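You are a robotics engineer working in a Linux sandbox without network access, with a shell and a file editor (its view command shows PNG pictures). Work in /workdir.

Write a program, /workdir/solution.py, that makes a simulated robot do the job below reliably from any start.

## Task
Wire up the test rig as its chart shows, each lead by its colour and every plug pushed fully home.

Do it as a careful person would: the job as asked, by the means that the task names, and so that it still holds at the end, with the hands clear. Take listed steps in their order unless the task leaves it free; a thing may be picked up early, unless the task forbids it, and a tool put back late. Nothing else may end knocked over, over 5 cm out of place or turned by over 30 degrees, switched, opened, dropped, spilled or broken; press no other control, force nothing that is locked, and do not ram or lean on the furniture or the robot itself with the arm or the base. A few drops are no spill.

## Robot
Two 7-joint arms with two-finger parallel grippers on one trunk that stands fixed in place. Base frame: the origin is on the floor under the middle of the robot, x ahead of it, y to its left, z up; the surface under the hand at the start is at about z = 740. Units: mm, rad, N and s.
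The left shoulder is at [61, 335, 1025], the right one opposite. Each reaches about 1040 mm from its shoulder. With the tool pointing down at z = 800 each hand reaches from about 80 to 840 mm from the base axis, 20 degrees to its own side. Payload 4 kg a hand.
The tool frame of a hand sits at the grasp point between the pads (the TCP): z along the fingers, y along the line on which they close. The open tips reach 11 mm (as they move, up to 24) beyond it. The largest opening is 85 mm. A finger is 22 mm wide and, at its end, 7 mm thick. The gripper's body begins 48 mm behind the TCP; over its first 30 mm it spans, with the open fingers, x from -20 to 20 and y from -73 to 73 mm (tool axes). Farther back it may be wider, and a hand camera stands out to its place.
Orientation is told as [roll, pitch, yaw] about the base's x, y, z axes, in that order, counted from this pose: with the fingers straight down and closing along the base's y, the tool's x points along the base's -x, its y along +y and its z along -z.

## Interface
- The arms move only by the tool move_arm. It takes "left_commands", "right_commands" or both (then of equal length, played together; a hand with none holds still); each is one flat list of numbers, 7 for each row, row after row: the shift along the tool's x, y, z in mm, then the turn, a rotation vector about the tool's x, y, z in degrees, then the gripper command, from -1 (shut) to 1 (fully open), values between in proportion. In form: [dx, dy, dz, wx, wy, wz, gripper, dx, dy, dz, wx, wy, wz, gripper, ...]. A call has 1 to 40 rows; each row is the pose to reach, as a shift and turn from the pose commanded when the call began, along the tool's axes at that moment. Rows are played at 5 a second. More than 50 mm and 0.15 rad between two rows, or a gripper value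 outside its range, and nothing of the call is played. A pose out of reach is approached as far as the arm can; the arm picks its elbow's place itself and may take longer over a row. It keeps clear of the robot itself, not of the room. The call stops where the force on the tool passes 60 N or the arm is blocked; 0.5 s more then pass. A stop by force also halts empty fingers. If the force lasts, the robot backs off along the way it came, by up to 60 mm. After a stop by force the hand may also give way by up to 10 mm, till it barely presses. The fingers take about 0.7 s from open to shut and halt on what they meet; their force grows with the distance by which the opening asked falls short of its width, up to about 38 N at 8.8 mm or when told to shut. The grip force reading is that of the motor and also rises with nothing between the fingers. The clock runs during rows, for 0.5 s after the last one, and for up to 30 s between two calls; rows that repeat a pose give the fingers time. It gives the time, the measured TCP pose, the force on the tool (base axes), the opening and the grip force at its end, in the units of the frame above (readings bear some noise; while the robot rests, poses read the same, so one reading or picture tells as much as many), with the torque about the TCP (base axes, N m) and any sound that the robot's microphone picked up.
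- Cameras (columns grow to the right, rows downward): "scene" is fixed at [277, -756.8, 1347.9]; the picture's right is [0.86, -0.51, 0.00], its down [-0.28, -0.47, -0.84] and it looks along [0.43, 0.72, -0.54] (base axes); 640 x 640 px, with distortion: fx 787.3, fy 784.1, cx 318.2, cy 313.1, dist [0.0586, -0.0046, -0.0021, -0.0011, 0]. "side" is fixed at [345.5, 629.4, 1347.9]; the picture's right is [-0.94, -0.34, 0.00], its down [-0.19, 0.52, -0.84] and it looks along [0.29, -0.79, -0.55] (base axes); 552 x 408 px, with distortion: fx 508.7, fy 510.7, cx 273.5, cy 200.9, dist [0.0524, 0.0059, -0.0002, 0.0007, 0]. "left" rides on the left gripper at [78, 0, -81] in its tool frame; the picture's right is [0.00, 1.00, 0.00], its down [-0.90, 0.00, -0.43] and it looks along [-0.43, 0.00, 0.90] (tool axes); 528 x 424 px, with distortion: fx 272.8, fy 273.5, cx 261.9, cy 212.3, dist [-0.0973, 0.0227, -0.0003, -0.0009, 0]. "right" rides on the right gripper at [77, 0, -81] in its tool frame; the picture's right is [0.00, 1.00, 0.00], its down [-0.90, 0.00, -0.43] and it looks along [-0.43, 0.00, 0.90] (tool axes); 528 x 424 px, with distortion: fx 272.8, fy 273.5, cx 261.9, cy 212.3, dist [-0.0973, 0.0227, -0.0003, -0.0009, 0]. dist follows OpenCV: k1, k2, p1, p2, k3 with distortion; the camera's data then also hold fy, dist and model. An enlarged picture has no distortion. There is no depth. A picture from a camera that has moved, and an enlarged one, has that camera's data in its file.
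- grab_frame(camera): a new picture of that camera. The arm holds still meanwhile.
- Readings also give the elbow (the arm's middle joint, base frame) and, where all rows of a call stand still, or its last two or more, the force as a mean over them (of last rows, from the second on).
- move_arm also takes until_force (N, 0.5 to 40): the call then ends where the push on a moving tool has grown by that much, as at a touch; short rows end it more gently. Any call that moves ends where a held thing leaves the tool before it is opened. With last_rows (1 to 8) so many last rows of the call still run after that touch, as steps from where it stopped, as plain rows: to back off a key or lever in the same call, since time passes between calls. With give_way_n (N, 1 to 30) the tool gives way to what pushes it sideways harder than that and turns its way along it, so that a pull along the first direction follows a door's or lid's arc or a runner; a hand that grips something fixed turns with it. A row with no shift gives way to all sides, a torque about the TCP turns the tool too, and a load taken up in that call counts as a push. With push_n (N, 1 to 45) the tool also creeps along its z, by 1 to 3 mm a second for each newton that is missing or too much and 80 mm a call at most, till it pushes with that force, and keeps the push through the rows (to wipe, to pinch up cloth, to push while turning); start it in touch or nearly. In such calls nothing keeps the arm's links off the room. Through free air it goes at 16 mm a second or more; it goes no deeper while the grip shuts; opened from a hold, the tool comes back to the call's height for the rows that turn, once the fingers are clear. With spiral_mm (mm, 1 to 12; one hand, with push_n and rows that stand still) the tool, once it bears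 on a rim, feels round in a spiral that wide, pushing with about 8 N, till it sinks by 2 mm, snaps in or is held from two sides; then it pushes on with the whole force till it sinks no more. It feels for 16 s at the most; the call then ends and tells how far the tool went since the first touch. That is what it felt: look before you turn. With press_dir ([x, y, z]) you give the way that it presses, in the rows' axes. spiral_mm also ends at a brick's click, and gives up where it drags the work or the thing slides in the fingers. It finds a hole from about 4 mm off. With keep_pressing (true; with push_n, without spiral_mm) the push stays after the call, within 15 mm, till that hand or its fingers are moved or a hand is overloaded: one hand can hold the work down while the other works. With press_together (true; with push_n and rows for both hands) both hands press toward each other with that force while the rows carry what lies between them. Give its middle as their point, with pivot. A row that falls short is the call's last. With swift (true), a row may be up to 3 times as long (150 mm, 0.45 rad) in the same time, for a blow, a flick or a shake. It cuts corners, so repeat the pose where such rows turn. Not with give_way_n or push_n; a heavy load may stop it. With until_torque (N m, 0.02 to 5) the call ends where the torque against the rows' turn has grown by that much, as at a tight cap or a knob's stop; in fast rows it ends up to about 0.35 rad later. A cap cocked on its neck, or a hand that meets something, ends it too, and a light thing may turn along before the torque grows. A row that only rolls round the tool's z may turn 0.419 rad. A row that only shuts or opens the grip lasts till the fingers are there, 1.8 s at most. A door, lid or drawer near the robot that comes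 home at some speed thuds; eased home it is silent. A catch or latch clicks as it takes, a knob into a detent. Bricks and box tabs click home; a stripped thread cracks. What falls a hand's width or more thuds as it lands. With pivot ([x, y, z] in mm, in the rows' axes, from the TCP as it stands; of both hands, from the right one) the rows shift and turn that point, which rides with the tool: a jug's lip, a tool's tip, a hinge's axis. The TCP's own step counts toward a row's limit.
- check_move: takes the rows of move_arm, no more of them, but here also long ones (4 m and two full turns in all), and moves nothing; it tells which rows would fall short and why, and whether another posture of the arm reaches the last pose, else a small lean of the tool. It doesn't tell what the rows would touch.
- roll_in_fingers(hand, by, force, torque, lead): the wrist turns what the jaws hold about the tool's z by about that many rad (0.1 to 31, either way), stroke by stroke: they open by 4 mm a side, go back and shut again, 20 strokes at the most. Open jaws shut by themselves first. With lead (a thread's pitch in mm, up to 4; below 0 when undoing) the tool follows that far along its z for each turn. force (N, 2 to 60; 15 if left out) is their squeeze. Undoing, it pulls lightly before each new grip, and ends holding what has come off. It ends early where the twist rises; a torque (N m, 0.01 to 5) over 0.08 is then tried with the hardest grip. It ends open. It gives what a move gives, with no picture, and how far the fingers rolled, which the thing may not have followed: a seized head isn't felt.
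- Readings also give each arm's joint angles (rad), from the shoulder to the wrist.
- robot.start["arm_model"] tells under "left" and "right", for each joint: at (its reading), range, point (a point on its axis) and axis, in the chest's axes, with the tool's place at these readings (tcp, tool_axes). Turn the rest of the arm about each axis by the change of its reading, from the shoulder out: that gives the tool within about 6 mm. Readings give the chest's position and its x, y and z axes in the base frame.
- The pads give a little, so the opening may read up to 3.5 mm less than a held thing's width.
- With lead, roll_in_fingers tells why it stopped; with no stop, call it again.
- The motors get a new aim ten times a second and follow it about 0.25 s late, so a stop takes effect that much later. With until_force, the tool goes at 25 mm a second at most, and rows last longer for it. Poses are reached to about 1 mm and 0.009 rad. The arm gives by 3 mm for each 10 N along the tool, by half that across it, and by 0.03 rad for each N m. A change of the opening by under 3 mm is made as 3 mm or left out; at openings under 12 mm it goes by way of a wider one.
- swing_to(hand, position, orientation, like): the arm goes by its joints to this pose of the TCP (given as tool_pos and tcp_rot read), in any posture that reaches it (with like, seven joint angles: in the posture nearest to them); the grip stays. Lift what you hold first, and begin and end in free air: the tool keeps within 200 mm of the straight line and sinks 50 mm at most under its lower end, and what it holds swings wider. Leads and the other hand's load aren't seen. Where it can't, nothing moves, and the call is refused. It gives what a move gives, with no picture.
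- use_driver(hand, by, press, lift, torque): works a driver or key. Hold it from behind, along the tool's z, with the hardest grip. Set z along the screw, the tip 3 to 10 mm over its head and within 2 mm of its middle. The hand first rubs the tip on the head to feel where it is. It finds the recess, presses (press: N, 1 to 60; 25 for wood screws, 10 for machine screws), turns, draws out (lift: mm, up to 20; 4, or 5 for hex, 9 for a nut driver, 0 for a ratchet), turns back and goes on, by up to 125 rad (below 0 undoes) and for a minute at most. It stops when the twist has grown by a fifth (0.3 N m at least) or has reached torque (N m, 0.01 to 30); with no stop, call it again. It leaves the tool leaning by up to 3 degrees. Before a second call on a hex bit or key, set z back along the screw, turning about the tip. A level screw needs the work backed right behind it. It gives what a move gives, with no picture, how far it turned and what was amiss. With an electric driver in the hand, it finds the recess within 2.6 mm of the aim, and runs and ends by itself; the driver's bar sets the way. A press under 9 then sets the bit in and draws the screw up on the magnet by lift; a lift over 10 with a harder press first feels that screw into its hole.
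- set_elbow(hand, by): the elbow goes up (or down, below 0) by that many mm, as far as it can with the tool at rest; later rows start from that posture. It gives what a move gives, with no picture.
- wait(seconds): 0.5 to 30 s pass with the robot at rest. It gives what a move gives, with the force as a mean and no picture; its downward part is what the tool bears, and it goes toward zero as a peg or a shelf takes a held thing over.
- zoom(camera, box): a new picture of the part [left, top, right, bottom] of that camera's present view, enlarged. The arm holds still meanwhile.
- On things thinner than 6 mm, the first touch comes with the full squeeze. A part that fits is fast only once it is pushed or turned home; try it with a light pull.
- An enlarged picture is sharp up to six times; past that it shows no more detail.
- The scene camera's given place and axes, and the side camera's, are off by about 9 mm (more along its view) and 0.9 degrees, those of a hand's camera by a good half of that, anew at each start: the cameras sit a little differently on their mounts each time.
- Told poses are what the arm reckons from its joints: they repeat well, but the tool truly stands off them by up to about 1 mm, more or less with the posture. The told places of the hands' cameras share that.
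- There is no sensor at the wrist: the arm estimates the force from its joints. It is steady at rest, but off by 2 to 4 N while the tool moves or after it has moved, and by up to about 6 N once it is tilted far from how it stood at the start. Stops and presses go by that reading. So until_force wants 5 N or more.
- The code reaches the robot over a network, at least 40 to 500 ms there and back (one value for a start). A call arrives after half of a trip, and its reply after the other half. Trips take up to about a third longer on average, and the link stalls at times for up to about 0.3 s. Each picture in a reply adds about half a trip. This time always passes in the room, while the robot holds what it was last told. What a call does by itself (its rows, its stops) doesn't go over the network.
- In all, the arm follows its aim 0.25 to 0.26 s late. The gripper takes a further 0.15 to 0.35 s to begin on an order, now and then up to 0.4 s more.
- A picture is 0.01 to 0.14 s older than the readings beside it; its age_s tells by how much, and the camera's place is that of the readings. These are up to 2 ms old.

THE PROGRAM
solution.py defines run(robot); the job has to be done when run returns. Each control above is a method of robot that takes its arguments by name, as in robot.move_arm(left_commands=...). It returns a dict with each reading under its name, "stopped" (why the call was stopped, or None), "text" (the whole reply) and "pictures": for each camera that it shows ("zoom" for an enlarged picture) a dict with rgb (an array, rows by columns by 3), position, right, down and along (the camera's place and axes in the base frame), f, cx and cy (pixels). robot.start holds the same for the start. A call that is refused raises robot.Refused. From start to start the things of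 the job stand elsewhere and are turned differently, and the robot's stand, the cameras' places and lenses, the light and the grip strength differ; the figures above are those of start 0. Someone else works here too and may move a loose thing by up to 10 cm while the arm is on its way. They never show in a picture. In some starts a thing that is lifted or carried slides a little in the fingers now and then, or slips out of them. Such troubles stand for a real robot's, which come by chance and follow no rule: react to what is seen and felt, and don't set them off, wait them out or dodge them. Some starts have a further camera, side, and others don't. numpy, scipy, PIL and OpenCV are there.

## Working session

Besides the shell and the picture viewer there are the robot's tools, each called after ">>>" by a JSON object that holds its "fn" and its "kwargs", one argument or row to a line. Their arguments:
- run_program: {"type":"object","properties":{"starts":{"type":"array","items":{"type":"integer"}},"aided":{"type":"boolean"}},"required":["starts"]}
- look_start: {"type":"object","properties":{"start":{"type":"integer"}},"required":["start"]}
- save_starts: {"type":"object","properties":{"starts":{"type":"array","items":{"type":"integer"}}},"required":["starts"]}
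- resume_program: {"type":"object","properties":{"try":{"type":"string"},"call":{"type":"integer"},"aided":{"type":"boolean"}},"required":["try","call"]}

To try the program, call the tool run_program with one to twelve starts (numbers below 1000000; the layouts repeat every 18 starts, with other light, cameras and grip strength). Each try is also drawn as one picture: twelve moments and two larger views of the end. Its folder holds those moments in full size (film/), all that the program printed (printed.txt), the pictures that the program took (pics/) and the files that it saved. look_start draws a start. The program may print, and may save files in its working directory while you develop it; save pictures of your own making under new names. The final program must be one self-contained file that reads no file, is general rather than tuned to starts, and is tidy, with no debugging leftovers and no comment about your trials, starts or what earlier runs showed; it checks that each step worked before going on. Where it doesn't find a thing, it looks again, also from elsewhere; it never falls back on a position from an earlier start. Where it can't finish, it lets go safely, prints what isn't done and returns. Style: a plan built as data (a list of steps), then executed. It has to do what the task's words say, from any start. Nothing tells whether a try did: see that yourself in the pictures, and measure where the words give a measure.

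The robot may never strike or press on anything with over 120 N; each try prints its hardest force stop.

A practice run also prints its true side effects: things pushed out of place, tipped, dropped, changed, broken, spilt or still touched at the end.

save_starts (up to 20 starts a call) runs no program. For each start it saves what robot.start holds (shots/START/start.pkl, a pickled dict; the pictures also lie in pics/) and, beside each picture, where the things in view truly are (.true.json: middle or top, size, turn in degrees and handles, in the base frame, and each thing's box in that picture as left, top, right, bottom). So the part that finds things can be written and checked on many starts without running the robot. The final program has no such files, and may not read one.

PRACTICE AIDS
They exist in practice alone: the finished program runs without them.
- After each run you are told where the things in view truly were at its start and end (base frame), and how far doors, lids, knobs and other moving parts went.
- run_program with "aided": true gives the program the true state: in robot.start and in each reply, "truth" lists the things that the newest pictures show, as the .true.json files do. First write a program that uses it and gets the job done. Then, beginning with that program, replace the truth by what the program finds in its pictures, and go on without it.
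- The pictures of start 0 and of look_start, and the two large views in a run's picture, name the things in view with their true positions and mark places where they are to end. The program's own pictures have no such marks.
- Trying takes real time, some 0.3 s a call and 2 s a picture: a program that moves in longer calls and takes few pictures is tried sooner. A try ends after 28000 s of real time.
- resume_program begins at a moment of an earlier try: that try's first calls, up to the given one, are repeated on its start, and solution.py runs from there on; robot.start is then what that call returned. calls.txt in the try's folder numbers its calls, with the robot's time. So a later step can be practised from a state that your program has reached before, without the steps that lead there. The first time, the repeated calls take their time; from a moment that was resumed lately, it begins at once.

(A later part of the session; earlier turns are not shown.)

```bash
cd /workdir; cat src/a_base.py
```

```text
"""Wire up the test rig as its chart shows, with two hands and their cameras.

Units are mm, N and degrees. A pose is a 4 x 4 matrix in the base frame.
"""
from collections import Counter

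import cv2
import numpy as np
from scipy.ndimage import gaussian_filter1d
from scipy.optimize import least_squares
from scipy.sparse import coo_matrix
from scipy.sparse.csgraph import dijkstra
from scipy.spatial import cKDTree
from scipy.spatial.transform import Rotation

# --------------------------------------------------------------------------
# What the robot and the parts are like
# --------------------------------------------------------------------------

HANDS = ("left", "right")
OTHER = {"left": "right", "right": "left"}
SIDE = {"left": 1.0, "right": -1.0}
TABLE_Z = 740.0
UP = np.array([0.0, 0.0, 1.0])

PAD_CORNER = np.array([11.0, 0.0, 24.0])  # tool frame, on the camera's side
POSTURE = (-0.4, 0.9, -1.65, 1.45, 1.0, 1.6, 2.1)  # joint angles: elbow out, fingers down
LENS = np.array([77.5, 0.0, -81.0])  # tool frame
LENS_AXES = np.array([[0, 1, 0], [-0.902, 0, -0.431], [-0.431, 0, 0.902]])
LENS_F, LENS_CENTRE, LENS_SIZE = 273.0, np.array([262.0, 212.0]), np.array([528, 424])

# Balls (x, y, z, radius) that cover a hand with its fingers nearly shut.
HAND_BALLS = np.array(
    [(0, side * y, z, radius) for side in (1, -1) for y, z, radius in
     ((8, 13, 15), (12, -8, 16), (24, -30, 22), (37, -52, 22), (47, -72, 22), (22, -90, 25))]
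    + [(0, 0, -65, 25), (0, 0, -125, 42), (0, 0, -165, 42), (0, 0, -210, 42), (0, 0, -260, 48), (0, 0, -310, 55),
       (78, 0, -98, 22), (52, 0, -115, 15), (62, 28, -158, 26), (62, -28, -158, 26), (-42, 0, -107, 28)], float)
SHOULDER, WRIST = np.array([61.0, 335.0, 1025.0]), np.array([0.0, 0.0, -310.0])

# The rig's frame lies in the controller's socket B: x to the rear, y to the left.
SOCKETS = {
    "motor A": (28.1, -89.3, 29.8),
    "motor B": (0.1, -89.3, 29.8),
    "motor C": (-27.9, -89.3, 29.8),
    "controller A": (28.0, 0.0, 0.0),
    "controller B": (0.0, 0.0, 0.0),
    "controller C": (-28.0, 0.0, 0.0),
    "controller RX": (-22.1, 54.3, 0.0),
    "receiver CH2": (-35.2, 121.6, -15.9),
    "receiver CH1": (-35.2, 151.7, -15.9),
    "servo IN": (40.0, 167.7, 14.2),
}
SLOTS = ("controller RX", "receiver CH2", "receiver CH1", "servo IN")
RIG_HEIGHT = 49.2  # of the rig's frame over the table
BOARD_Z = -39.0
BOARD_X, BOARD_Y = (-80.0, 70.0), (-135.0, 195.0)

# Hue, its spread, and the saturation from which a pixel counts.
COLOURS = {
    "blue": (224.0, 14.0, 0.38),
    "yellow": (47.0, 7.0, 0.52),
    "orange": (20.0, 6.5, 0.56),
    "green": (140.0, 26.0, 0.32),
    "purple": (266.0, 17.0, 0.32),
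}
WOOD = (32.0, 7.0, 0.36)
BRASS = (31.0, 12.0, 0.42)


class Trouble(Exception):
    """A step did not do what it should."""


# --------------------------------------------------------------------------
# Geometry
# --------------------------------------------------------------------------

def pose(rotation=None, position=(0, 0, 0)):
    result = np.eye(4)
    if rotation is not None:
        result[:3, :3] = rotation
    result[:3, 3] = position
    return result


def turn(axis, degrees):
    return Rotation.from_euler(axis, degrees, degrees=True).as_matrix()


def spin(vector):
    return Rotation.from_rotvec(vector).as_matrix()


def spin_of(rotation):
    return Rotation.from_matrix(rotation).as_rotvec()


def carry(frame, points):
    """Points given in a frame, told in the frame's parent."""
    return np.asarray(points, float) @ frame[:3, :3].T + frame[:3, 3]


def inverse(frame):
    return pose(frame[:3, :3].T, -frame[:3, :3].T @ frame[:3, 3])


def shifted(frame, shift):
    return pose(frame[:3, :3], frame[:3, 3] + shift)


def backed(tool, distance):
    return shifted(tool, -distance * tool[:3, 2])


def about(point, yaw):
    """A turn about the upright line through a point."""
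    return pose(turn("z", yaw), point - turn("z", yaw) @ point)


def between(first, second, share):
    step = spin_of(first[:3, :3].T @ second[:3, :3])
    return pose(first[:3, :3] @ spin(share * step), first[:3, 3] + share * (second[:3, 3] - first[:3, 3]))


def unit(vector):
    return vector / np.linalg.norm(vector, axis=-1, keepdims=True)


def heading(vector):
    return np.degrees(np.arctan2(vector[1], vector[0]))


def wrap(angle, period=360.0):
    return (angle + period / 2) % period - period / 2


def angle_between(first, second):
    """The turn from one pose to another."""
    return np.degrees(np.arccos(np.clip(((first[:3, :3] * second[:3, :3]).sum() - 1) / 2, -1, 1)))


def grid(*axes):
    return np.stack(np.meshgrid(*axes, indexing="ij"), -1).astype(float)


def aim(yaw, lean=0.0, roll=0.0):
    """Fingers down and turned by yaw; the wrist leans to the camera's side and rolls to the right."""
    return turn("z", yaw) @ turn("x", roll) @ turn("y", -lean) @ np.diag([-1.0, 1.0, -1.0])


def tool_at(rotation, point, offset=PAD_CORNER):
    """The tool pose that brings a point of the tool to a point of the room."""
    return pose(rotation, np.asarray(point, float) - rotation @ offset)


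def tool_seeing(rotation, point, distance, angle=10.0):
    """The tool pose whose camera has a point that far off, clear of the fingers."""
    sight = np.array([-np.sin(np.radians(angle)), 0.0, np.cos(np.radians(angle))])
    return tool_at(rotation, point, LENS + distance * sight)


def hands_gap(first, second):
    """The room between two hands at these tool poses."""
    centres = carry(first, HAND_BALLS[:, :3])[:, None] - carry(second, HAND_BALLS[:, :3])
    return (np.linalg.norm(centres, axis=-1) - HAND_BALLS[:, 3, None] - HAND_BALLS[:, 3]).min()


def strides(now, goal, step, swing):
    """How many steps of that many mm and degrees lead from poses to poses, both given by hand."""
    need = max(max(np.linalg.norm((goal[hand] - now[hand])[:3, 3]) / step, angle_between(now[hand], goal[hand]) / swing)
               for hand in goal)
    return int(np.ceil(need - 1e-3))


def passing_gap(now, goal):
    """The least room between the hands on the straight way from poses to poses."""
    return min(hands_gap(*(between(now[hand], goal[hand], share) for hand in HANDS))
               for share in np.linspace(0, 1, strides(now, goal, 20.0, 5.0) + 1))


def detours(now, goal):
    """Poses at which the hands may pause to get past each other, the plainest first."""
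    for apart in (0, 20, 40, 65):
        for shares in ((0.5, 0.5), (0, 1), (1, 0), (0, 0.5), (0.5, 0), (0, 0), (1, 1)):
            left, right = (between(now[hand], goal[hand], share) for hand, share in zip(HANDS, shares))
            away = apart * unit((carry(left, [0, 0, -100]) - carry(right, [0, 0, -100])) * [1, 1, 0])
            yield {"left": shifted(left, away), "right": shifted(right, -away)}


def shoulder(hand):
    return SHOULDER * [1, SIDE[hand], 1]


def stretch(hand, tool):
    """How far the wrist is from the shoulder."""
    return np.linalg.norm(carry(tool, WRIST) - shoulder(hand))


# --------------------------------------------------------------------------
# Pictures
# --------------------------------------------------------------------------

class Camera:
    """What has been learnt of a hand's camera: its seat and its white."""

    def __init__(self):
        self.seat = np.eye(4)
        self.white = None

    def learn_white(self, rgb):
        pixels = rgb.reshape(-1, 3).astype(np.float32)
        top, low = pixels.max(1), pixels.min(1)
        pale = (top > np.percentile(top, 55)) & (low > 0.62 * top)
        self.white = np.median(pixels[pale if pale.any() else top > 0], axis=0)


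class View:
    """A picture with its geometry, and the tools as they stood."""

    def __init__(self, picture, hand, camera, tools, widths):
        self.hand, self.camera, self.tools, self.widths = hand, camera, tools, widths
        self.rgb = picture["rgb"]
        self.size = np.array(self.rgb.shape[1::-1])
        self.told = pose(np.array([picture[k] for k in ("right", "down", "along")]).T, picture["position"])
        self.focal = np.array([picture["f"], picture.get("fy", picture["f"])], float)
        self.centre = np.array([picture["cx"], picture["cy"]], float)
        self.dist = np.array(picture.get("dist", np.zeros(5)), float)
        self.cache = {}

    @property
    def frame(self):
        return self.told @ self.camera.seat

    @property
    def eye(self):
        return self.frame[:3, 3]

    def project(self, points, seat=None):
        frame = self.frame if seat is None else self.told @ seat
        local = (np.asarray(points, float) - frame[:3, 3]) @ frame[:3, :3]
        flat = local[..., :2] / np.maximum(local[..., 2:], 1e-3)
        if self.dist.any():
            square = np.minimum((flat ** 2).sum(-1, keepdims=True), 2.5)
            flat = flat * (1 + self.dist[0] * square + self.dist[1] * square ** 2)
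        return self.centre + self.focal * flat

    def scale(self, point):
        """Pixels for a millimetre at a point."""
        return self.focal[0] / max((point - self.eye) @ self.frame[:3, 2], 1.0)

    def holds(self, pixels, margin=0):
        return ((pixels >= margin) & (pixels <= self.size - 1 - margin)).all(-1)

    def hsv(self):
        if "hsv" not in self.cache:
            smooth = cv2.GaussianBlur(self.rgb.astype(np.float32), (0, 0), 1.0 if self.focal[0] > 600 else 0.6)
            self.cache["hsv"] = cv2.cvtColor((smooth + 1) / self.camera.white, cv2.COLOR_RGB2HSV)
        return self.cache["hsv"]

    def tone(self):
        """The colours on a scale where dark and light edges count about alike."""
        if "tone" not in self.cache:
            smooth = cv2.GaussianBlur(self.rgb.astype(np.float32), (0, 0), 0.9)
            self.cache["tone"] = np.sqrt((smooth + 6) / self.camera.white)
        return self.cache["tone"]

    def likeness(self, colour):
        """For each pixel, from 0 to 1, how well it fits a colour."""
        if colour not in self.cache:
            hue, spread, least = colour
            h, s, v = cv2.split(self.hsv())
            near = np.exp(-0.5 * (wrap(h - hue) / spread / 1.25) ** 4)
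            self.cache[colour] = (near * ramp(s, least, 0.1) * ramp(v, 0.07, 0.04)).astype(np.float32)
        return self.cache[colour]

    def read(self, image, points):
        """The values that an image of this view has at points of the room."""
        return sample(image, self.project(points))


def ramp(values, middle, half):
    return np.clip((values - middle + half) / (2 * half), 0.0, 1.0)


def sample(image, pixels):
    """Bilinear values at pixels of any shape; zero outside the image."""
    flat = np.clip(pixels.reshape(-1, 2), -9, 9999).astype(np.float32)
    count = len(flat)
    flat = np.vstack([flat, np.zeros((-count % 1024, 2), np.float32)]).reshape(-1, 1024, 2)
    values = cv2.remap(image, flat, None, cv2.INTER_LINEAR, borderMode=cv2.BORDER_CONSTANT)
    return values.reshape(-1, *image.shape[2:])[:count].reshape(pixels.shape[:-1] + image.shape[2:])


def disc(radius):
    size = 2 * int(round(radius)) + 1
    return cv2.getStructuringElement(cv2.MORPH_ELLIPSE, (size, size))


# --------------------------------------------------------------------------
# The arms
# --------------------------------------------------------------------------

class Arms:
    """Moves both hands by poses, and keeps their latest readings."""

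    def __init__(self, robot):
        self.robot = robot
        self.readings = dict(robot.start)
        self.cameras = {hand: Camera() for hand in HANDS}
        self.commanded = {hand: self.tool(hand) for hand in HANDS}
        self.opening = {hand: min(85.0, self.width(hand)) for hand in HANDS}
        self.heard = ""

    def tool(self, hand):
        angles = Rotation.from_euler("xyz", self.readings[hand + "_tcp_rot"]).as_matrix()
        return pose(angles @ aim(0), self.readings[hand + "_tool_pos"])

    def width(self, hand):
        return float(self.readings[hand + "_grip_width"])

    def force(self, hand):
        return np.array(self.readings[hand + "_ft_force"], float)

    def note(self, reply):
        self.readings.update(reply)
        self.heard += " ".join(line for line in reply.get("text", "").splitlines() if "heard" in line)
        return reply

    def rows(self, hand, poses):
        back, numbers = inverse(self.commanded[hand]), []
        for target in poses:
            step = back @ target
            numbers += [*step[:3, 3], *np.degrees(spin_of(step[:3, :3])), self.opening[hand] / 42.5 - 1]
        return [float(number) for number in numbers]

    def play(self, tracks, **options):
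        """One call: a list of poses for each hand. Returns why it stopped."""
        commands = {hand + "_commands": self.rows(hand, track) for hand, track in tracks.items()}
        reply = self.note(self.robot.move_arm(**commands, **options))
        for hand, track in tracks.items():
            self.commanded[hand] = self.tool(hand) if reply["stopped"] else track[-1]
        return reply["stopped"]

    def tracks(self, waypoints, step):
        hands = [hand for hand in HANDS if any(hand in waypoint for waypoint in waypoints)]
        now = {hand: self.commanded[hand] for hand in hands}
        tracks = {hand: [] for hand in hands}
        for waypoint in waypoints:
            goal = {**now, **waypoint}
            count = strides(now, goal, step, 7.5) or int(waypoint is waypoints[-1])
            for hand in hands:
                tracks[hand] += [between(now[hand], goal[hand], (k + 1) / count) for k in range(count)]
            now = goal
        return tracks

    def route(self, waypoints):
        """The waypoints, with a detour wherever the hands would touch."""
        now, route = self.commanded, []
        for waypoint in waypoints:
            goal = {**now, **waypoint}
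            least = min(hands_gap(*now.values()) - 2.0, hands_gap(*goal.values()) - 2.0, 4.0)
            if hands_gap(*goal.values()) < min(hands_gap(*now.values()) - 3.0, 0.0):
                raise Trouble("the hands would touch")
            if passing_gap(now, goal) < least:
                pause = next((pause for pause in detours(now, goal)
                              if passing_gap(now, pause) > least and passing_gap(pause, goal) > least), None)
                if pause is None:
                    raise Trouble("the hands can't get past each other")
                route, waypoint = route + [pause], goal
            now, route = goal, route + [waypoint]
        return route

    def move(self, *waypoints, step=40.0, rest=0):
        """Go through waypoints, each a dict of poses by hand, in free air."""
        tracks = {hand: track + track[-1:] * rest for hand, track in self.tracks(self.route(waypoints), step).items()}
        for hand in tracks:
            self.spread_elbow(hand)
        for first in range(0, len(next(iter(tracks.values()))), 40):
            stopped = self.play({hand: track[first:first + 40] for hand, track in tracks.items()})
            short = [hand for hand in tracks if self.lag(hand) > 5.0]
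            if short and not stopped:
                self.play({hand: [self.commanded[hand]] * 2 for hand in short})
                short = [hand for hand in tracks if self.lag(hand) > 5.0]
            if stopped or short:
                self.commanded.update({hand: self.tool(hand) for hand in short})
                raise Trouble(stopped or "the %s hand fell short of its aim" % short[0])

    def reaches(self, hand, *poses):
        reply = self.robot.check_move(**{hand + "_commands": self.rows(hand, poses)})
        return "would fall short" not in reply["text"]

    def swing(self, hand, target):
        """Go to a pose by the joints, into the posture that the work is done in."""
        angles = Rotation.from_matrix(target[:3, :3] @ aim(0).T).as_euler("xyz")
        self.note(self.robot.swing_to(hand=hand, position=target[:3, 3].tolist(), orientation=angles.tolist(),
                                      like=list(POSTURE)))
        self.commanded[hand] = self.tool(hand)

    def joints(self, hand):
        return np.array(self.readings[hand + "_joint angles"])

    def in_posture(self, hand):
        return (np.abs(self.joints(hand) - POSTURE) < 1.5).all()

    def spread_elbow(self, hand):
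        """Keep the elbow out to the side, where neither wrist nor shoulder flips over or runs to its end."""
        tool, elbow = self.tool(hand), np.array(self.readings[hand + "_elbow"]) - shoulder(hand)
        axis = unit(carry(tool, WRIST) - shoulder(hand))
        spoke = elbow - axis * (elbow @ axis)
        best = np.linalg.norm(spoke) * unit(UP - axis * axis[2])[2] * np.cos(np.radians(72))
        drop = min(spoke[2] - best, 280 * (1.85 - self.joints(hand)[5]))
        if drop > 55 and tool[2, 3] > TABLE_Z + 160 and self.in_posture(hand):
            self.note(self.robot.set_elbow(hand=hand, by=-float(drop)))

    def lag(self, hand):
        gap = inverse(self.commanded[hand]) @ self.tool(hand)
        return max(np.linalg.norm(gap[:3, 3]), 100 * np.linalg.norm(spin_of(gap[:3, :3])))

    def grip(self, hand, opening):
        self.opening[hand] = opening
        self.play({hand: [self.commanded[hand]] * 3})
        return self.width(hand)

    def view(self, hand, picture):
        camera = self.cameras[hand]
        if camera.white is None:
            camera.learn_white(picture["rgb"])
        return View(picture, hand, camera, {h: self.tool(h) for h in HANDS}, {h: self.width(h) for h in HANDS})

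    def look(self, hand):
        return self.view(hand, self.note(self.robot.grab_frame(camera=hand))["pictures"][hand])

    def zoom(self, hand, points, margin):
        """An enlarged picture that holds these points with a margin in mm."""
        lens = self.tool(hand) @ pose(LENS_AXES.T, LENS) @ self.cameras[hand].seat
        local = carry(inverse(lens), np.atleast_2d(points))
        depth = np.maximum(local[:, 2:], 30.0)
        pixels, pad = LENS_CENTRE + LENS_F * local[:, :2] / depth, LENS_F * margin / depth
        low, high = (pixels - pad).min(0), (pixels + pad).max(0)
        half = LENS_SIZE / 2 * np.clip(((high - low) / LENS_SIZE).max(), 1 / 6, 1.0)
        middle = np.clip((low + high) / 2, half, LENS_SIZE - half)
        box = [int(round(value)) for value in (*(middle - half), *(middle + half))]
        return self.view(hand, self.note(self.robot.zoom(camera=hand, box=box))["pictures"]["zoom"])
```

```bash
cd /workdir; cat src/g_job.py
```

```text
# --------------------------------------------------------------------------
# The steps of the job
# --------------------------------------------------------------------------

PATIENCE = 3  # failures of one step, after which its lead is taken anew
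GIVE_UP = 12  # failures with one lead


class Lead:
    """A lead, its two sockets by the hand that serves each, and how far it has come."""

    def __init__(self, colour, ends):
        self.colour = colour
        self.kind = FLAT if ends[0] in SLOTS else ROUND
        self.sockets = dict(zip(HANDS, sorted(ends, key=lambda name: -SOCKETS[name][1])))
        self.seen_at = None  # where it last lay
        self.by_cord = None  # the hand that holds its cord
        self.off_middle = 0.0  # how far from its middle the cord is held
        self.held = {}  # by hand: the plug's pose in the tool's frame
        self.home = set()  # the hands whose plugs are fully in
        self.loose = set()  # the hands whose plugs stand in their sockets, but not fully in
        self.afresh = False  # whether it is to be put down and taken anew
        self.in_the_way = False  # whether it is to be taken off another lead
        self.laid_down = False

    def in_hand(self):
        return bool(self.held or self.by_cord)


class Job:
    def __init__(self, robot):
        self.arms = Arms(robot)
        self.rig = self.chart = self.table = None
        self.leads = []
        self.step = None  # the step under way
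        self.failures = Counter()  # by step
        self.upset = False  # whether a step has just failed
        self.surveyed = self.inspected = self.clear = False

    @property
    def retry(self):
        """How often the step under way has failed."""
        return self.failures[self.step]

    def socket(self, name):
        return self.rig @ pose(None, SOCKETS[name])

    def free_sockets(self):
        taken = [lead.sockets[hand] for lead in self.leads for hand in lead.home | lead.loose]
        return [name for name in SOCKETS if name not in taken]

    def room(self):
        return Room(self.rig, self.chart, [lead.sockets.values() for lead in self.leads if len(lead.home) == 2])

    def travel(self, goals, rest=0):
        """Take hands to poses by a way that is high over the table."""
        arms = self.arms
        arms.move({hand: raised(arms.commanded[hand]) for hand in goals},
                  {hand: raised(goal) for hand, goal in goals.items()}, goals, step=45, rest=rest)

    def stand_clear(self):
        self.travel({hand: rest_pose(hand) for hand in HANDS})
        self.clear = True

    # ---- looking around

    def overview(self, shift=(0, 0, 0)):
        for hand in HANDS:
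            if not self.arms.in_posture(hand):
                self.arms.move({hand: raised(self.arms.commanded[hand])})
                self.arms.swing(hand, overview_pose(hand, (-60, 60, 0)))
        self.travel({hand: overview_pose(hand, shift) for hand in HANDS}, rest=1)
        return [self.arms.look(hand) for hand in HANDS]

    def survey_rig(self):
        """Find the board, then measure the sockets from several sides with both cameras."""
        for shift in ((0, 0, 0), (70, -40, 30), (-40, 60, 40)):
            self.wide = self.overview(shift)
            rig = find_board(self.wide)
            if rig is not None:
                break
        else:
            raise Trouble("the rig is not in sight")
        spots = {"left": carry(rig, [0, 165, 0]), "right": carry(rig, [0, -95, 10])}
        points = carry(rig, list(SOCKETS.values()))
        points, yaw, views = {"left": points[3:], "right": points[:7]}, heading(rig[:3, 0]), []
        for turns, lean, far in (((30, 25), 8, 250), ((-25, -30), 8, 250), ((-35, 35), 38, 230), ((0, 0), 38, 250)):
            far += 15 * self.retry + 40 * (self.rig is not None)
            self.arms.move({hand: tool_seeing(aim(yaw + change, lean), spots[hand], far)
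                            for hand, change in zip(HANDS, turns)}, step=45, rest=1)
            views += [self.arms.zoom(hand, points[hand], 22) for hand in HANDS]
        self.rig = fit_rig(views, rig, self.free_sockets(), calibrate=self.rig is None)
        self.surveyed = True

    def read_wiring(self):
        place = np.array([-80, 20, 240]) + self.retry * np.array([12, -10, -8])
        self.arms.move({hand: pose(aim(0, 46), carry(self.rig, place + [0, SIDE[hand] * 140, 0])) for hand in HANDS},
                       step=45, rest=1)
        views = [self.arms.look(hand) for hand in HANDS]
        self.chart = find_chart(views, self.rig)
        leads = [Lead(colour, ends) for colour, ends in read_chart(views, self.chart).items()]
        self.leads = sorted(leads, key=lambda lead: (
            lead.kind.flat, SOCKETS[lead.sockets["right"]][1], -SOCKETS[lead.sockets["right"]][0]))
        self.map_table(self.wide + views)
        for lead in self.leads:
            print("%s: %s to %s" % (lead.colour, lead.sockets["right"], lead.sockets["left"]))

    def map_table(self, views):
        self.table = TableMap(views, self.rig, self.chart, (640, -30), (340, 520))

    def look_down(self, place, roll=0):
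        """An enlarged view of a place on the table, or None if it is out of reach."""
        hand = "left" if place[1] > self.rig[1, 3] + 20 else "right"
        tools = [tool_seeing(aim(0, lean, roll), place, 250) for lean in ((24, 10, 34, 0) if roll else (10, 22, 34, 0))]
        tool = next((tool for tool in tools if within_reach(hand, tool)), None)
        if tool is None:
            return None
        self.arms.opening.update({hand: 24.0 for hand in HANDS})
        self.travel({hand: tool, OTHER[hand]: rest_pose(OTHER[hand])}, rest=1)
        return self.arms.zoom(hand, place, 140)

    def look_at_lead(self, lead, place):
        """Look closely, and again if only a part shows. Returns the lead's line and the map, or None."""
        for last in (False, False, True):
            view = self.look_down(place)
            table = view and TableMap([view], self.rig, self.chart, place[:2], (220, 220))
            line = view and table.trace(lead.colour)
            if line is None:
                return None
            least = 0.4 if last and self.retry else 0.85
            if least < len(line) / LEAD_LENGTH < 1.3 and view.holds(view.project(line), 10).all():
                if on_board(self.rig, line).any() or self.retry:
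                    views = [self.look_down(line.mean(0), roll) for roll in (20, -20)]
                    line = true_line(line, view.eye, [other for other in views if other], lead.colour)
                return line, table
            place = line.mean(0)
        return None

    def find_lead(self, lead):
        for shift in (None, (0, 0, 0), (60, 110, 0), (-60, -40, 30)):
            if shift is not None:
                self.map_table(self.overview(shift))
            places = [lead.seen_at] if shift is None and lead.seen_at is not None else self.table.hints(lead.colour)
            for place in places:
                found = self.look_at_lead(lead, place)
                if found:
                    lead.seen_at = found[0].mean(0)
                    return found
        raise Trouble("the %s lead is not in sight" % lead.colour)

    # ---- getting a plug into each hand

    def choose_pinch(self, lead, line, table):
        """The hand and the tool's pose with which to pinch a lying cord."""
        others = {other: table.points(other.colour) for other in self.leads if other is not lead and not other.home}
        grips = cord_grips(line, np.vstack([np.zeros((0, 3)), *others.values()]), self.room())
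        for other, points in others.items():
            near = (np.linalg.norm(points - line[len(line) // 2], axis=1) < 30).sum() > 5
            if near and not (other.laid_down or lead.in_the_way) and (not grips or grips[0][0] > 0.6 * CROWDED):
                other.in_the_way = True
                raise Trouble("the %s lead is in the way of the %s one" % (other.colour, lead.colour))
        for _, hand, down, lead.off_middle in grips[4 * (self.retry // 2):][:16]:
            if self.arms.reaches(hand, raised(down), down):
                return hand, down
        raise Trouble("the %s lead lies where it can't be gripped" % lead.colour)

    def pick_up(self, lead):
        """Pinch the cord at its bend and lift it, so that both plugs hang free."""
        arms = self.arms
        line, table = self.find_lead(lead)
        hand, down = self.choose_pinch(lead, line, table)
        spot = carry(down, PAD_CORNER)
        self.travel({hand: shifted(down, 55 * UP), OTHER[hand]: rest_pose(OTHER[hand])}, rest=1)
        shift = cord_shift(arms.zoom(hand, spot, 50), lead.colour, line[np.linalg.norm(line - spot, axis=1) < 45])
        if shift is None:
            raise Trouble("the %s lead is no longer where it was" % lead.colour)
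        down = shifted(down, shift)
        arms.move({hand: shifted(down, 14 * UP)}, step=25)
        arms.play(arms.tracks([{hand: shifted(down, 3 * UP)}, {hand: shifted(down, -5 * UP)}], 2), until_force=5)
        if carry(arms.tool(hand), PAD_CORNER)[2] > spot[2] + 3.5:
            raise Trouble("the fingers met something over the %s cord" % lead.colour)
        if abs(arms.grip(hand, 0) - lead.kind.pinched) > 2.0:
            raise Trouble("the fingers did not get the %s cord" % lead.colour)
        lead.by_cord = hand
        to_plugs = unit((line[0] + line[-1]) / 2 - spot) * [1, 1, 0]
        start = arms.commanded[hand]
        lifted = shifted(start, 80 * to_plugs + (250 + lead.off_middle) * UP)
        arms.move({hand: shifted(start, 50 * to_plugs + 100 * UP)}, {hand: lifted}, step=30)
        arms.move({hand: shifted(between(lifted, self.hang_pose(lead), 0.4), 60 * UP)})

    def hang_pose(self, lead):
        hand = lead.by_cord
        yaw = inward(hand, 40)
        height = (124 if lead.kind.flat else 132) + max(0, lead.off_middle - 10)
        return tool_at(aim(yaw, 30, inward(hand, 20)), HUB + turn("z", yaw) @ [-15, 0, height])

    def spot_plug(self, lead, hand, guess, lean, choose):
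        """Look for a hanging plug near a guess, from several places if need be."""
        for back, aside, reach in ((75, 0, 60), (110, 35, 100), (110, -25, 100)):
            tool = backed(guess @ pose(None, [0, SIDE[hand] * aside, 0]) @ grip_on(lead.kind, lean), back)
            self.arms.move({hand: tool}, rest=1)
            view = self.arms.zoom(hand, carry(guess, [0, 0, 8]), reach)
            plug = choose(find_plugs(view, lead.colour, lead.kind, guess, reach))
            if plug is not None:
                return plug
        raise Trouble("no %s plug hangs in sight" % lead.colour)

    def choose_grip(self, lead, hand, plug, yaw, lean, swivels):
        """The best way to take a hanging plug: a turn of the other hand about it, and the tool's pose then."""
        arms, holder, ways = self.arms, OTHER[hand], []
        for swivel in swivels:
            turned = about(plug[:3, 3], inward(hand, swivel))
            ways += [(cost + 0.3 * angle_between(tool, arms.commanded[hand]) + (swivel != 0) * (18 + abs(swivel) / 7),
                      swivel, turned, tool) for cost, tool in plug_grips(hand, lead.kind, turned @ plug, yaw, lean)]
        ways = [(swivel, turned, tool) for cost, swivel, turned, tool in sorted(ways, key=lambda way: way[0])[:250]
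                if within_reach(hand, backed(tool, 40)) and hands_gap(tool, turned @ arms.commanded[holder]) > 4]
        for swivel, turned, tool in ways[:2] + ways[2:120:8]:
            if arms.reaches(hand, backed(tool, 40), tool) and (
                    not swivel or arms.reaches(holder, turned @ arms.commanded[holder])):
                return turned if swivel else None, tool
        raise Trouble("the %s plug hangs where it can't be taken" % lead.colour)

    def take(self, lead, hand, guess, lean, choose):
        """Close in on a hanging plug, looking again till it hangs still in front of the fingers, and grip it."""
        arms, kind, holder, yaw = self.arms, lead.kind, OTHER[hand], heading(guess[:3, 0])
        plug, moved, swivels = self.spot_plug(lead, hand, guess, lean, choose), np.inf, (0, 30, 55, 80, 105, 125, -20)
        for _ in range(9):
            turned, grip = self.choose_grip(lead, hand, plug, yaw, lean, swivels)
            if turned is not None:
                arms.move({hand: backed(arms.commanded[hand], 30)}, {holder: turned @ arms.commanded[holder]},
                          step=25, rest=8)
                plug, moved, swivels = turned @ plug, np.inf, (0, 25, -25)
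            aside = np.linalg.norm((inverse(grip) @ arms.commanded[hand])[:2, 3])
            if aside < 5.0 and moved < 3.0:
                break
            arms.move(*[{hand: backed(grip, back)} for back in ((70, 40) if aside > 20 else (40,))], step=25, rest=1)
            view = arms.zoom(hand, carry(plug, [0, 0, 6]), 32)
            facing = pose(upright(heading(-grip[:3, 0]), plug[:3, 2]), plug[:3, 3])
            again = min(find_plugs(view, lead.colour, kind, facing, 25),
                        default=None, key=lambda found: np.linalg.norm(found[:3, 3] - plug[:3, 3]))
            if again is None:
                plug, moved = self.spot_plug(lead, hand, guess, lean, choose), np.inf
            else:
                plug, moved = again, np.linalg.norm(np.cross(again[:3, 3] - plug[:3, 3], unit(plug[:3, 3] - view.eye)))
        else:
            raise Trouble("the %s plug does not come to rest" % lead.colour)
        arms.move({hand: backed(grip, 20)}, {hand: grip}, step=12, rest=1)
        if abs(arms.grip(hand, 0) - kind.width) > 1.3:
            self.let_go(hand)
            raise Trouble("the fingers did not get the %s plug" % lead.colour)
        lead.held[hand] = squared(inverse(arms.tool(hand)) @ plug)

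    def let_go(self, hand, opening=OPEN):
        self.arms.grip(hand, opening)
        self.arms.move({hand: backed(self.arms.commanded[hand], 45)}, step=15)

    def take_first(self, lead):
        """The free hand takes the plug that hangs farther from the hand that holds the cord."""
        holder, hand = lead.by_cord, OTHER[lead.by_cord]
        guess = pose(upright(inward(hand, 45)), HUB)
        far = turn("z", inward(holder, 45))[:, 0] - UP * (lead.off_middle > 15) * 2
        self.arms.opening[hand] = OPEN
        self.arms.move({holder: self.hang_pose(lead), hand: backed(guess @ grip_on(lead.kind), 75)}, rest=6)
        self.take(lead, hand, guess, 50, lambda plugs: max(plugs, key=lambda plug: plug[:3, 3] @ far, default=None))
        lead.by_cord = None
        self.let_go(holder)

    def take_second(self, lead):
        """The other plug now hangs from the first: below it if the cord is thin, beside it if it is stiff."""
        arms, (holder,) = self.arms, lead.held
        hand = OTHER[holder]
        if lead.kind.flat:
            hold = tool_at(aim(0, 8, inward(holder, 20)), HUB + [0, SIDE[holder] * 20, 75])
            guess, lean = pose(upright(inward(hand, 17)), HUB + [12, 0, -108]), 49
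        else:
            hold = pose(upright(inward(holder, 45)), HUB) @ inverse(lead.held[holder])
            toward = -turn("z", inward(hand, 45))[:, 0]
            guess, lean = pose(upright(inward(hand, 52), UP + 0.22 * toward), HUB + 45 * toward - 58 * UP), 45
        arms.opening[hand] = OPEN
        near = backed(guess @ grip_on(lead.kind, lean), 75)
        tight = passing_gap(arms.commanded, {**arms.commanded, hand: near}) < 10
        aside = shifted(arms.commanded[hand], [-40, SIDE[hand] * 110, -40]) if tight else near
        arms.move({hand: aside}, {holder: hold, hand: near}, rest=4)
        corner = carry(hold, PAD_CORNER)
        self.take(lead, hand, guess, lean, lambda plugs: min(
            (plug for plug in plugs if np.linalg.norm(plug[:3, 3] - corner) > 28),
            key=lambda plug: plug[2, 3], default=None))

    def grips_plug(self, lead, hand):
        return abs(self.arms.width(hand) - lead.kind.width) < 1.8

    def fit_held(self, lead, hand, views, shifts, degrees):
        """The pose in the room of the plug in a hand, or None if the views do not agree on one."""
        if not all(self.grips_plug(lead, holder) for holder in lead.held):
            raise Trouble("a %s plug has slipped from the fingers" % lead.colour)
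        expected = self.arms.tool(hand) @ squared(lead.held[hand])
        prior, fits = near_to(expected, shifts, degrees), []
        for ahead, up, tilt in ((0, 0, 0), (0, -5, 0), (4, 0, -12), (-4, 0, 12), (0, 5, 0), (5, -4, 0), (-5, -4, 0)):
            fits.append(fit_plug(views, lead.colour, lead.kind, expected @ pose(turn("y", tilt), [ahead, 0, up]), prior))
            if all(agree.sum() > max(25, 0.6 * len(agree)) for agree in fits[-1][1]):
                break
        plug, agreement = max(fits, key=lambda fit: sum(np.sqrt(agree.sum()) for agree in fit[1]))
        return plug if all(agree.sum() > max(12, 0.3 * len(agree)) for agree in agreement) else None

    def measure_plugs(self, lead):
        """Hold the plugs side by side, and see with both cameras how each sits in its fingers."""
        arms = self.arms
        places = {hand: pose(upright(inward(hand, 42)), HUB + [0, SIDE[hand] * 55, -15]) for hand in HANDS}
        arms.move({hand: places[hand] @ inverse(lead.held[hand]) for hand in HANDS}, step=30, rest=1)
        for hand in HANDS:
            views = [arms.zoom(eye, carry(places[hand], [0, 0, 5]), 26) for eye in HANDS]
            plug = self.fit_held(lead, hand, views, (8, 0.7, 8), (1.5, 15, 2))
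            if plug is None or not holds_well(lead.kind, inverse(arms.tool(hand)) @ plug):
                del lead.held[hand]
                self.let_go(hand)
                raise Trouble("the %s plug sits badly in the %s hand" % (lead.colour, hand))
            lead.held[hand] = inverse(arms.tool(hand)) @ plug

    # ---- plugging in

    def seat_of(self, lead, hand):
        """The pose of a hand's plug when it is home."""
        yaw = 0 if lead.kind.flat else inward(hand, 30 if hand == "right" else 25)
        return self.socket(lead.sockets[hand]) @ pose(turn("z", yaw))

    def over_socket(self, lead, hand, height):
        """The tool pose that has the plug's tip at a height over its socket."""
        return shifted(self.seat_of(lead, hand), UP * (height + lead.kind.nose)) @ inverse(lead.held[hand])

    def socket_views(self, name):
        """A view from each hand, each shifted so that the socket lies just where it is seen."""
        point = self.socket(name)[:3, 3]
        views = {hand: self.arms.zoom(hand, point + 16 * UP, 27) for hand in HANDS}
        for view in views.values():
            for pixel in find_rings(view, self.rig, 4.5, [name], 0.42 if name in SLOTS else 0.6).values():
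                view.centre = view.centre + pixel - view.project(point)
        return views

    def check_rig(self, lead):
        """Make sure that the rig has not been moved."""
        points = [self.socket(name)[:3, 3] for name in lead.sockets.values()]
        if not any(find_rings(self.arms.zoom(hand, points, 25), self.rig, 4.5, self.free_sockets()) for hand in HANDS):
            self.surveyed = False
            raise Trouble("the rig is no longer where it was")

    def bring_over(self, lead, hand):
        """Bring a plug over its socket, and the other hand to where it sees that from the side."""
        arms, other = self.arms, OTHER[hand]
        hover, socket = self.over_socket(lead, hand, 6), self.socket(lead.sockets[hand])
        if other in lead.held:
            beside = socket @ pose(turn("z", inward(other, 33 + 8 * (self.retry % 2))),
                                   [-40, 135, 60] if lead.kind.flat else [-20, 105, 55])
            watch = beside @ inverse(lead.held[other])
            arms.move({hand: shifted(hover, [-30, 0, 100]), other: shifted(watch, [-30, 0, 70])}, step=35, rest=1)
            self.check_rig(lead)
            arms.move({hand: shifted(hover, 25 * UP), other: shifted(watch, 10 * UP)}, step=35)
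        else:
            choices = watch_poses(other, socket[:3, 3], self.room(), hover)
            away = shifted(arms.commanded[other], [-30, SIDE[other] * 40, 30])
            watch = next((tool for tool in choices[2 * self.retry:] + choices if arms.reaches(other, away, tool)), None)
            if watch is None:
                raise Trouble("there is no place from which to see %s" % lead.sockets[hand])
            arms.move({other: away}, {hand: shifted(hover, 40 * UP), other: watch}, step=35)
        arms.move({hand: hover, other: watch}, step=15, rest=1)

    def settle(self, hand, target, point):
        """Correct a hand's pose till a point of its tool is where it should be."""
        arms = self.arms
        for _ in range(4):
            error = target @ inverse(arms.tool(hand))
            if np.linalg.norm((carry(target, point) - carry(arms.tool(hand), point))[:2]) < 0.3:
                return
            arms.play({hand: [error @ arms.commanded[hand]] * 2})

    def press(self, lead, hand):
        """Push a plug straight down, step by step, and ease off. Returns whether it snapped home."""
        arms, tip = self.arms, carry(lead.held[hand], lead.kind.tip)
        start, asked, idle = arms.tool(hand), arms.commanded[hand], arms.force(hand)[2]
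        level, arms.heard = self.socket(lead.sockets[hand])[2, 3], ""
        for _ in range(24):
            tool = arms.tool(hand)
            depth, push = level - carry(tool, tip)[2], arms.force(hand)[2] - idle
            if "snap" in arms.heard or push > (11 if depth < 2.5 else 36) or depth > lead.kind.nose + 2.5:
                break
            goal = shifted(start, UP * (carry(tool, tip)[2] - carry(start, tip)[2] - 3.0))
            if arms.play({hand: [between(arms.commanded[hand], goal @ inverse(tool) @ arms.commanded[hand], 0.8)]}):
                break
        arms.play({hand: [shifted(asked, UP * (arms.tool(hand)[2, 3] - start[2, 3]))] * 2})
        return "snap" in arms.heard

    def sight_plug(self, lead, hand):
        """See how a hovering plug stands to its socket, and put that right. Returns how far it was off."""
        arms, views = self.arms, self.socket_views(lead.sockets[hand])
        plug = self.fit_held(lead, hand, list(views.values()), (3, 1.5, 3), (1.5, 5, 2))
        if plug is None:
            plug = self.fit_held(lead, hand, [views[hand]], (1, 1.5, 3), (1.5, 5, 2))
        if plug is None:
            raise Trouble("the %s plug can't be made out over %s" % (lead.colour, lead.sockets[hand]))
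        lead.held[hand] = inverse(arms.tool(hand)) @ plug
        hover = self.over_socket(lead, hand, 6)
        off = np.linalg.norm((hover - arms.tool(hand))[:3, 3])
        if off > 3.5:
            arms.move({hand: hover}, step=8, rest=1)
        return off

    def plug_in(self, lead, hand):
        """Line the plug up with its socket by sight, press it home and let go. On the rim, try a little beside."""
        arms = self.arms
        self.bring_over(lead, hand)
        for nudge in ((0, 0), (1.2, 0), (-1.2, 0), (0, 1.0), (0, -1.0), (2.4, 0), (-2.4, 0)):
            if all(self.sight_plug(lead, hand) > 3.5 for _ in range(3)):
                raise Trouble("the %s plug does not stay over %s" % (lead.colour, lead.sockets[hand]))
            low = shifted(self.over_socket(lead, hand, 1.5), self.seat_of(lead, hand)[:3, :2] @ nudge)
            arms.move({hand: low}, rest=1)
            self.settle(hand, low, carry(lead.held[hand], lead.kind.tip))
            if self.press(lead, hand):
                del lead.held[hand]
                lead.home.add(hand)
                return self.let_go(hand, lead.kind.width + 6.5)
            arms.move({hand: self.over_socket(lead, hand, 6)}, step=8, rest=1)
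        raise Trouble("the %s plug does not go into %s" % (lead.colour, lead.sockets[hand]))

    def standing(self, lead, hand, views):
        """How high a plug stands out of its socket, or None if the views show none there."""
        seat = self.seat_of(lead, hand)
        fits = [fit_plug(views, lead.colour, lead.kind, shifted(seat, height * UP), near_to(seat, (1, 1, 20), (3, 3, 3)))
                for height in (0, 4)]
        plug, agreement = max(fits, key=lambda fit: sum(agree.sum() for agree in fit[1]))
        return plug[2, 3] - seat[2, 3] if max(agree.sum() for agree in agreement) > 30 else None

    def inspect(self):
        """Look at every plug that was pushed in, from both sides; a doubtful one again from elsewhere."""
        doubts = {(lead, hand): [] for lead in self.leads for hand in lead.home}
        for yaw, lean in ((35, 32), (15, 40), (45, 15)):
            if not doubts:
                break
            self.travel({hand: tool_seeing(aim(inward(hand, yaw), lean), carry(self.rig, [-10, 40 + SIDE[hand] * 75, 10]),
                                           340, 22) for hand in HANDS}, rest=1)
            for kind in {lead.kind for lead, _ in doubts}:
                ends = [(lead, hand) for lead, hand in doubts if lead.kind is kind]
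                points = [self.socket(lead.sockets[hand])[:3, 3] + 10 * UP for lead, hand in ends]
                views = [self.arms.zoom(hand, points, 22) for hand in HANDS]
                for lead, hand in ends:
                    height = self.standing(lead, hand, views)
                    if height is not None and height < 1.3:
                        del doubts[lead, hand]
                    elif height is not None:
                        doubts[lead, hand].append("high")
                    elif any(find_rings(view, self.rig, 3.0, [lead.sockets[hand]], 0.8) for view in views):
                        doubts[lead, hand].append("empty")
        for (lead, hand), findings in doubts.items():
            if len(findings) > 1:
                lead.home.discard(hand)
                lead.loose |= {hand} if "high" in findings else set()
            else:
                print("the %s plug snapped into %s, but can't be seen there" % (lead.colour, lead.sockets[hand]))
        if any(len(findings) > 1 for findings in doubts.values()):
            raise Trouble("not every plug is home")
        self.inspected = True

    # ---- after a setback

    def take_stock(self):
        """Find out what the hands still hold, and move them out of whatever they touch."""
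        arms, holders = self.arms, set()
        self.upset = False
        arms.commanded = {hand: arms.tool(hand) for hand in HANDS}
        for lead in self.leads:
            for hand in [hand for hand in lead.held if not self.grips_plug(lead, hand)]:
                del lead.held[hand]
                if not lead.held and not lead.home:
                    lead.by_cord, lead.afresh = hand, True
            lead.afresh |= bool(lead.by_cord) and arms.width(lead.by_cord) < 0.15
            holders |= {lead.by_cord, *lead.held}
        for hand in HANDS:
            low = arms.commanded[hand][2, 3] < TABLE_Z + 125
            if hand in holders and low:
                arms.move({hand: shifted(arms.commanded[hand], 25 * UP)}, step=10)
            elif hand not in holders and (low or arms.opening[hand] < 15):
                self.let_go(hand)
        if not holders - {None} and self.rig is not None and not all(map(arms.in_posture, HANDS)):
            self.overview()

    def lay_down(self, lead):
        """Put down what the hands hold of a lead: on a bare part of the table, unless one end is plugged in."""
        arms = self.arms
        for hand in list(lead.held)[0 if lead.home else 1:]:
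            del lead.held[hand]
            self.let_go(hand)
        hand = lead.by_cord or next(iter(lead.held), None)
        if hand and self.retry < PATIENCE:
            other, along = OTHER[hand], np.array([0, -SIDE[hand], 0])
            high = shifted(arms.commanded[hand], UP * max(0, 1130 - arms.commanded[hand][2, 3]))
            self.travel({other: overview_pose(other, (0, 30, 0))}, rest=1)
            table = TableMap([arms.look(other)], self.rig, self.chart, (520, 0), (160, 330))
            lead.seen_at = table.clear_spot([max(self.rig[0, 3] - 190, 450), SIDE[hand] * 20, TABLE_Z])
            low = tool_at(aim(0, 15), lead.seen_at - 50 * along + 18 * UP)
            over = shifted(low, 100 * along + 330 * UP)
            arms.move({other: shifted(rest_pose(other), 100 * along)})
            if not arms.in_posture(hand):
                arms.swing(hand, over)
            arms.move({hand: high}, {hand: over}, {hand: shifted(over, -160 * UP)}, step=35)
            arms.move({hand: shifted(low, 50 * along + 70 * UP)}, {hand: low}, step=20)
        lead.held, lead.by_cord, lead.laid_down = {}, None, True
        lead.afresh = lead.in_the_way = False
        if hand:
            self.let_go(hand)

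    def unplug(self, lead, hand):
        """Draw a plug out of its socket again."""
        arms, held = self.arms, inverse(grip_on(lead.kind))
        grip = shifted(self.seat_of(lead, hand), 2 * UP * (hand in lead.loose)) @ inverse(held)
        arms.opening[hand] = lead.kind.width + 7.5
        self.travel({hand: backed(grip, 60), OTHER[hand]: rest_pose(OTHER[hand])})
        arms.move({hand: backed(grip, 20)}, {hand: grip}, step=10, rest=1)
        self.settle(hand, grip, held[:3, 3])
        arms.grip(hand, 0)
        lead.home.discard(hand)
        lead.loose.discard(hand)
        if not self.grips_plug(lead, hand):
            raise Trouble("there is no %s plug in %s" % (lead.colour, lead.sockets[hand]))
        lead.held[hand] = held
        arms.move({hand: shifted(arms.commanded[hand], 24 * UP)}, step=3)
        if not lead.home:
            arms.move({hand: shifted(arms.commanded[hand], [-30, 0, 190])}, step=25)
```

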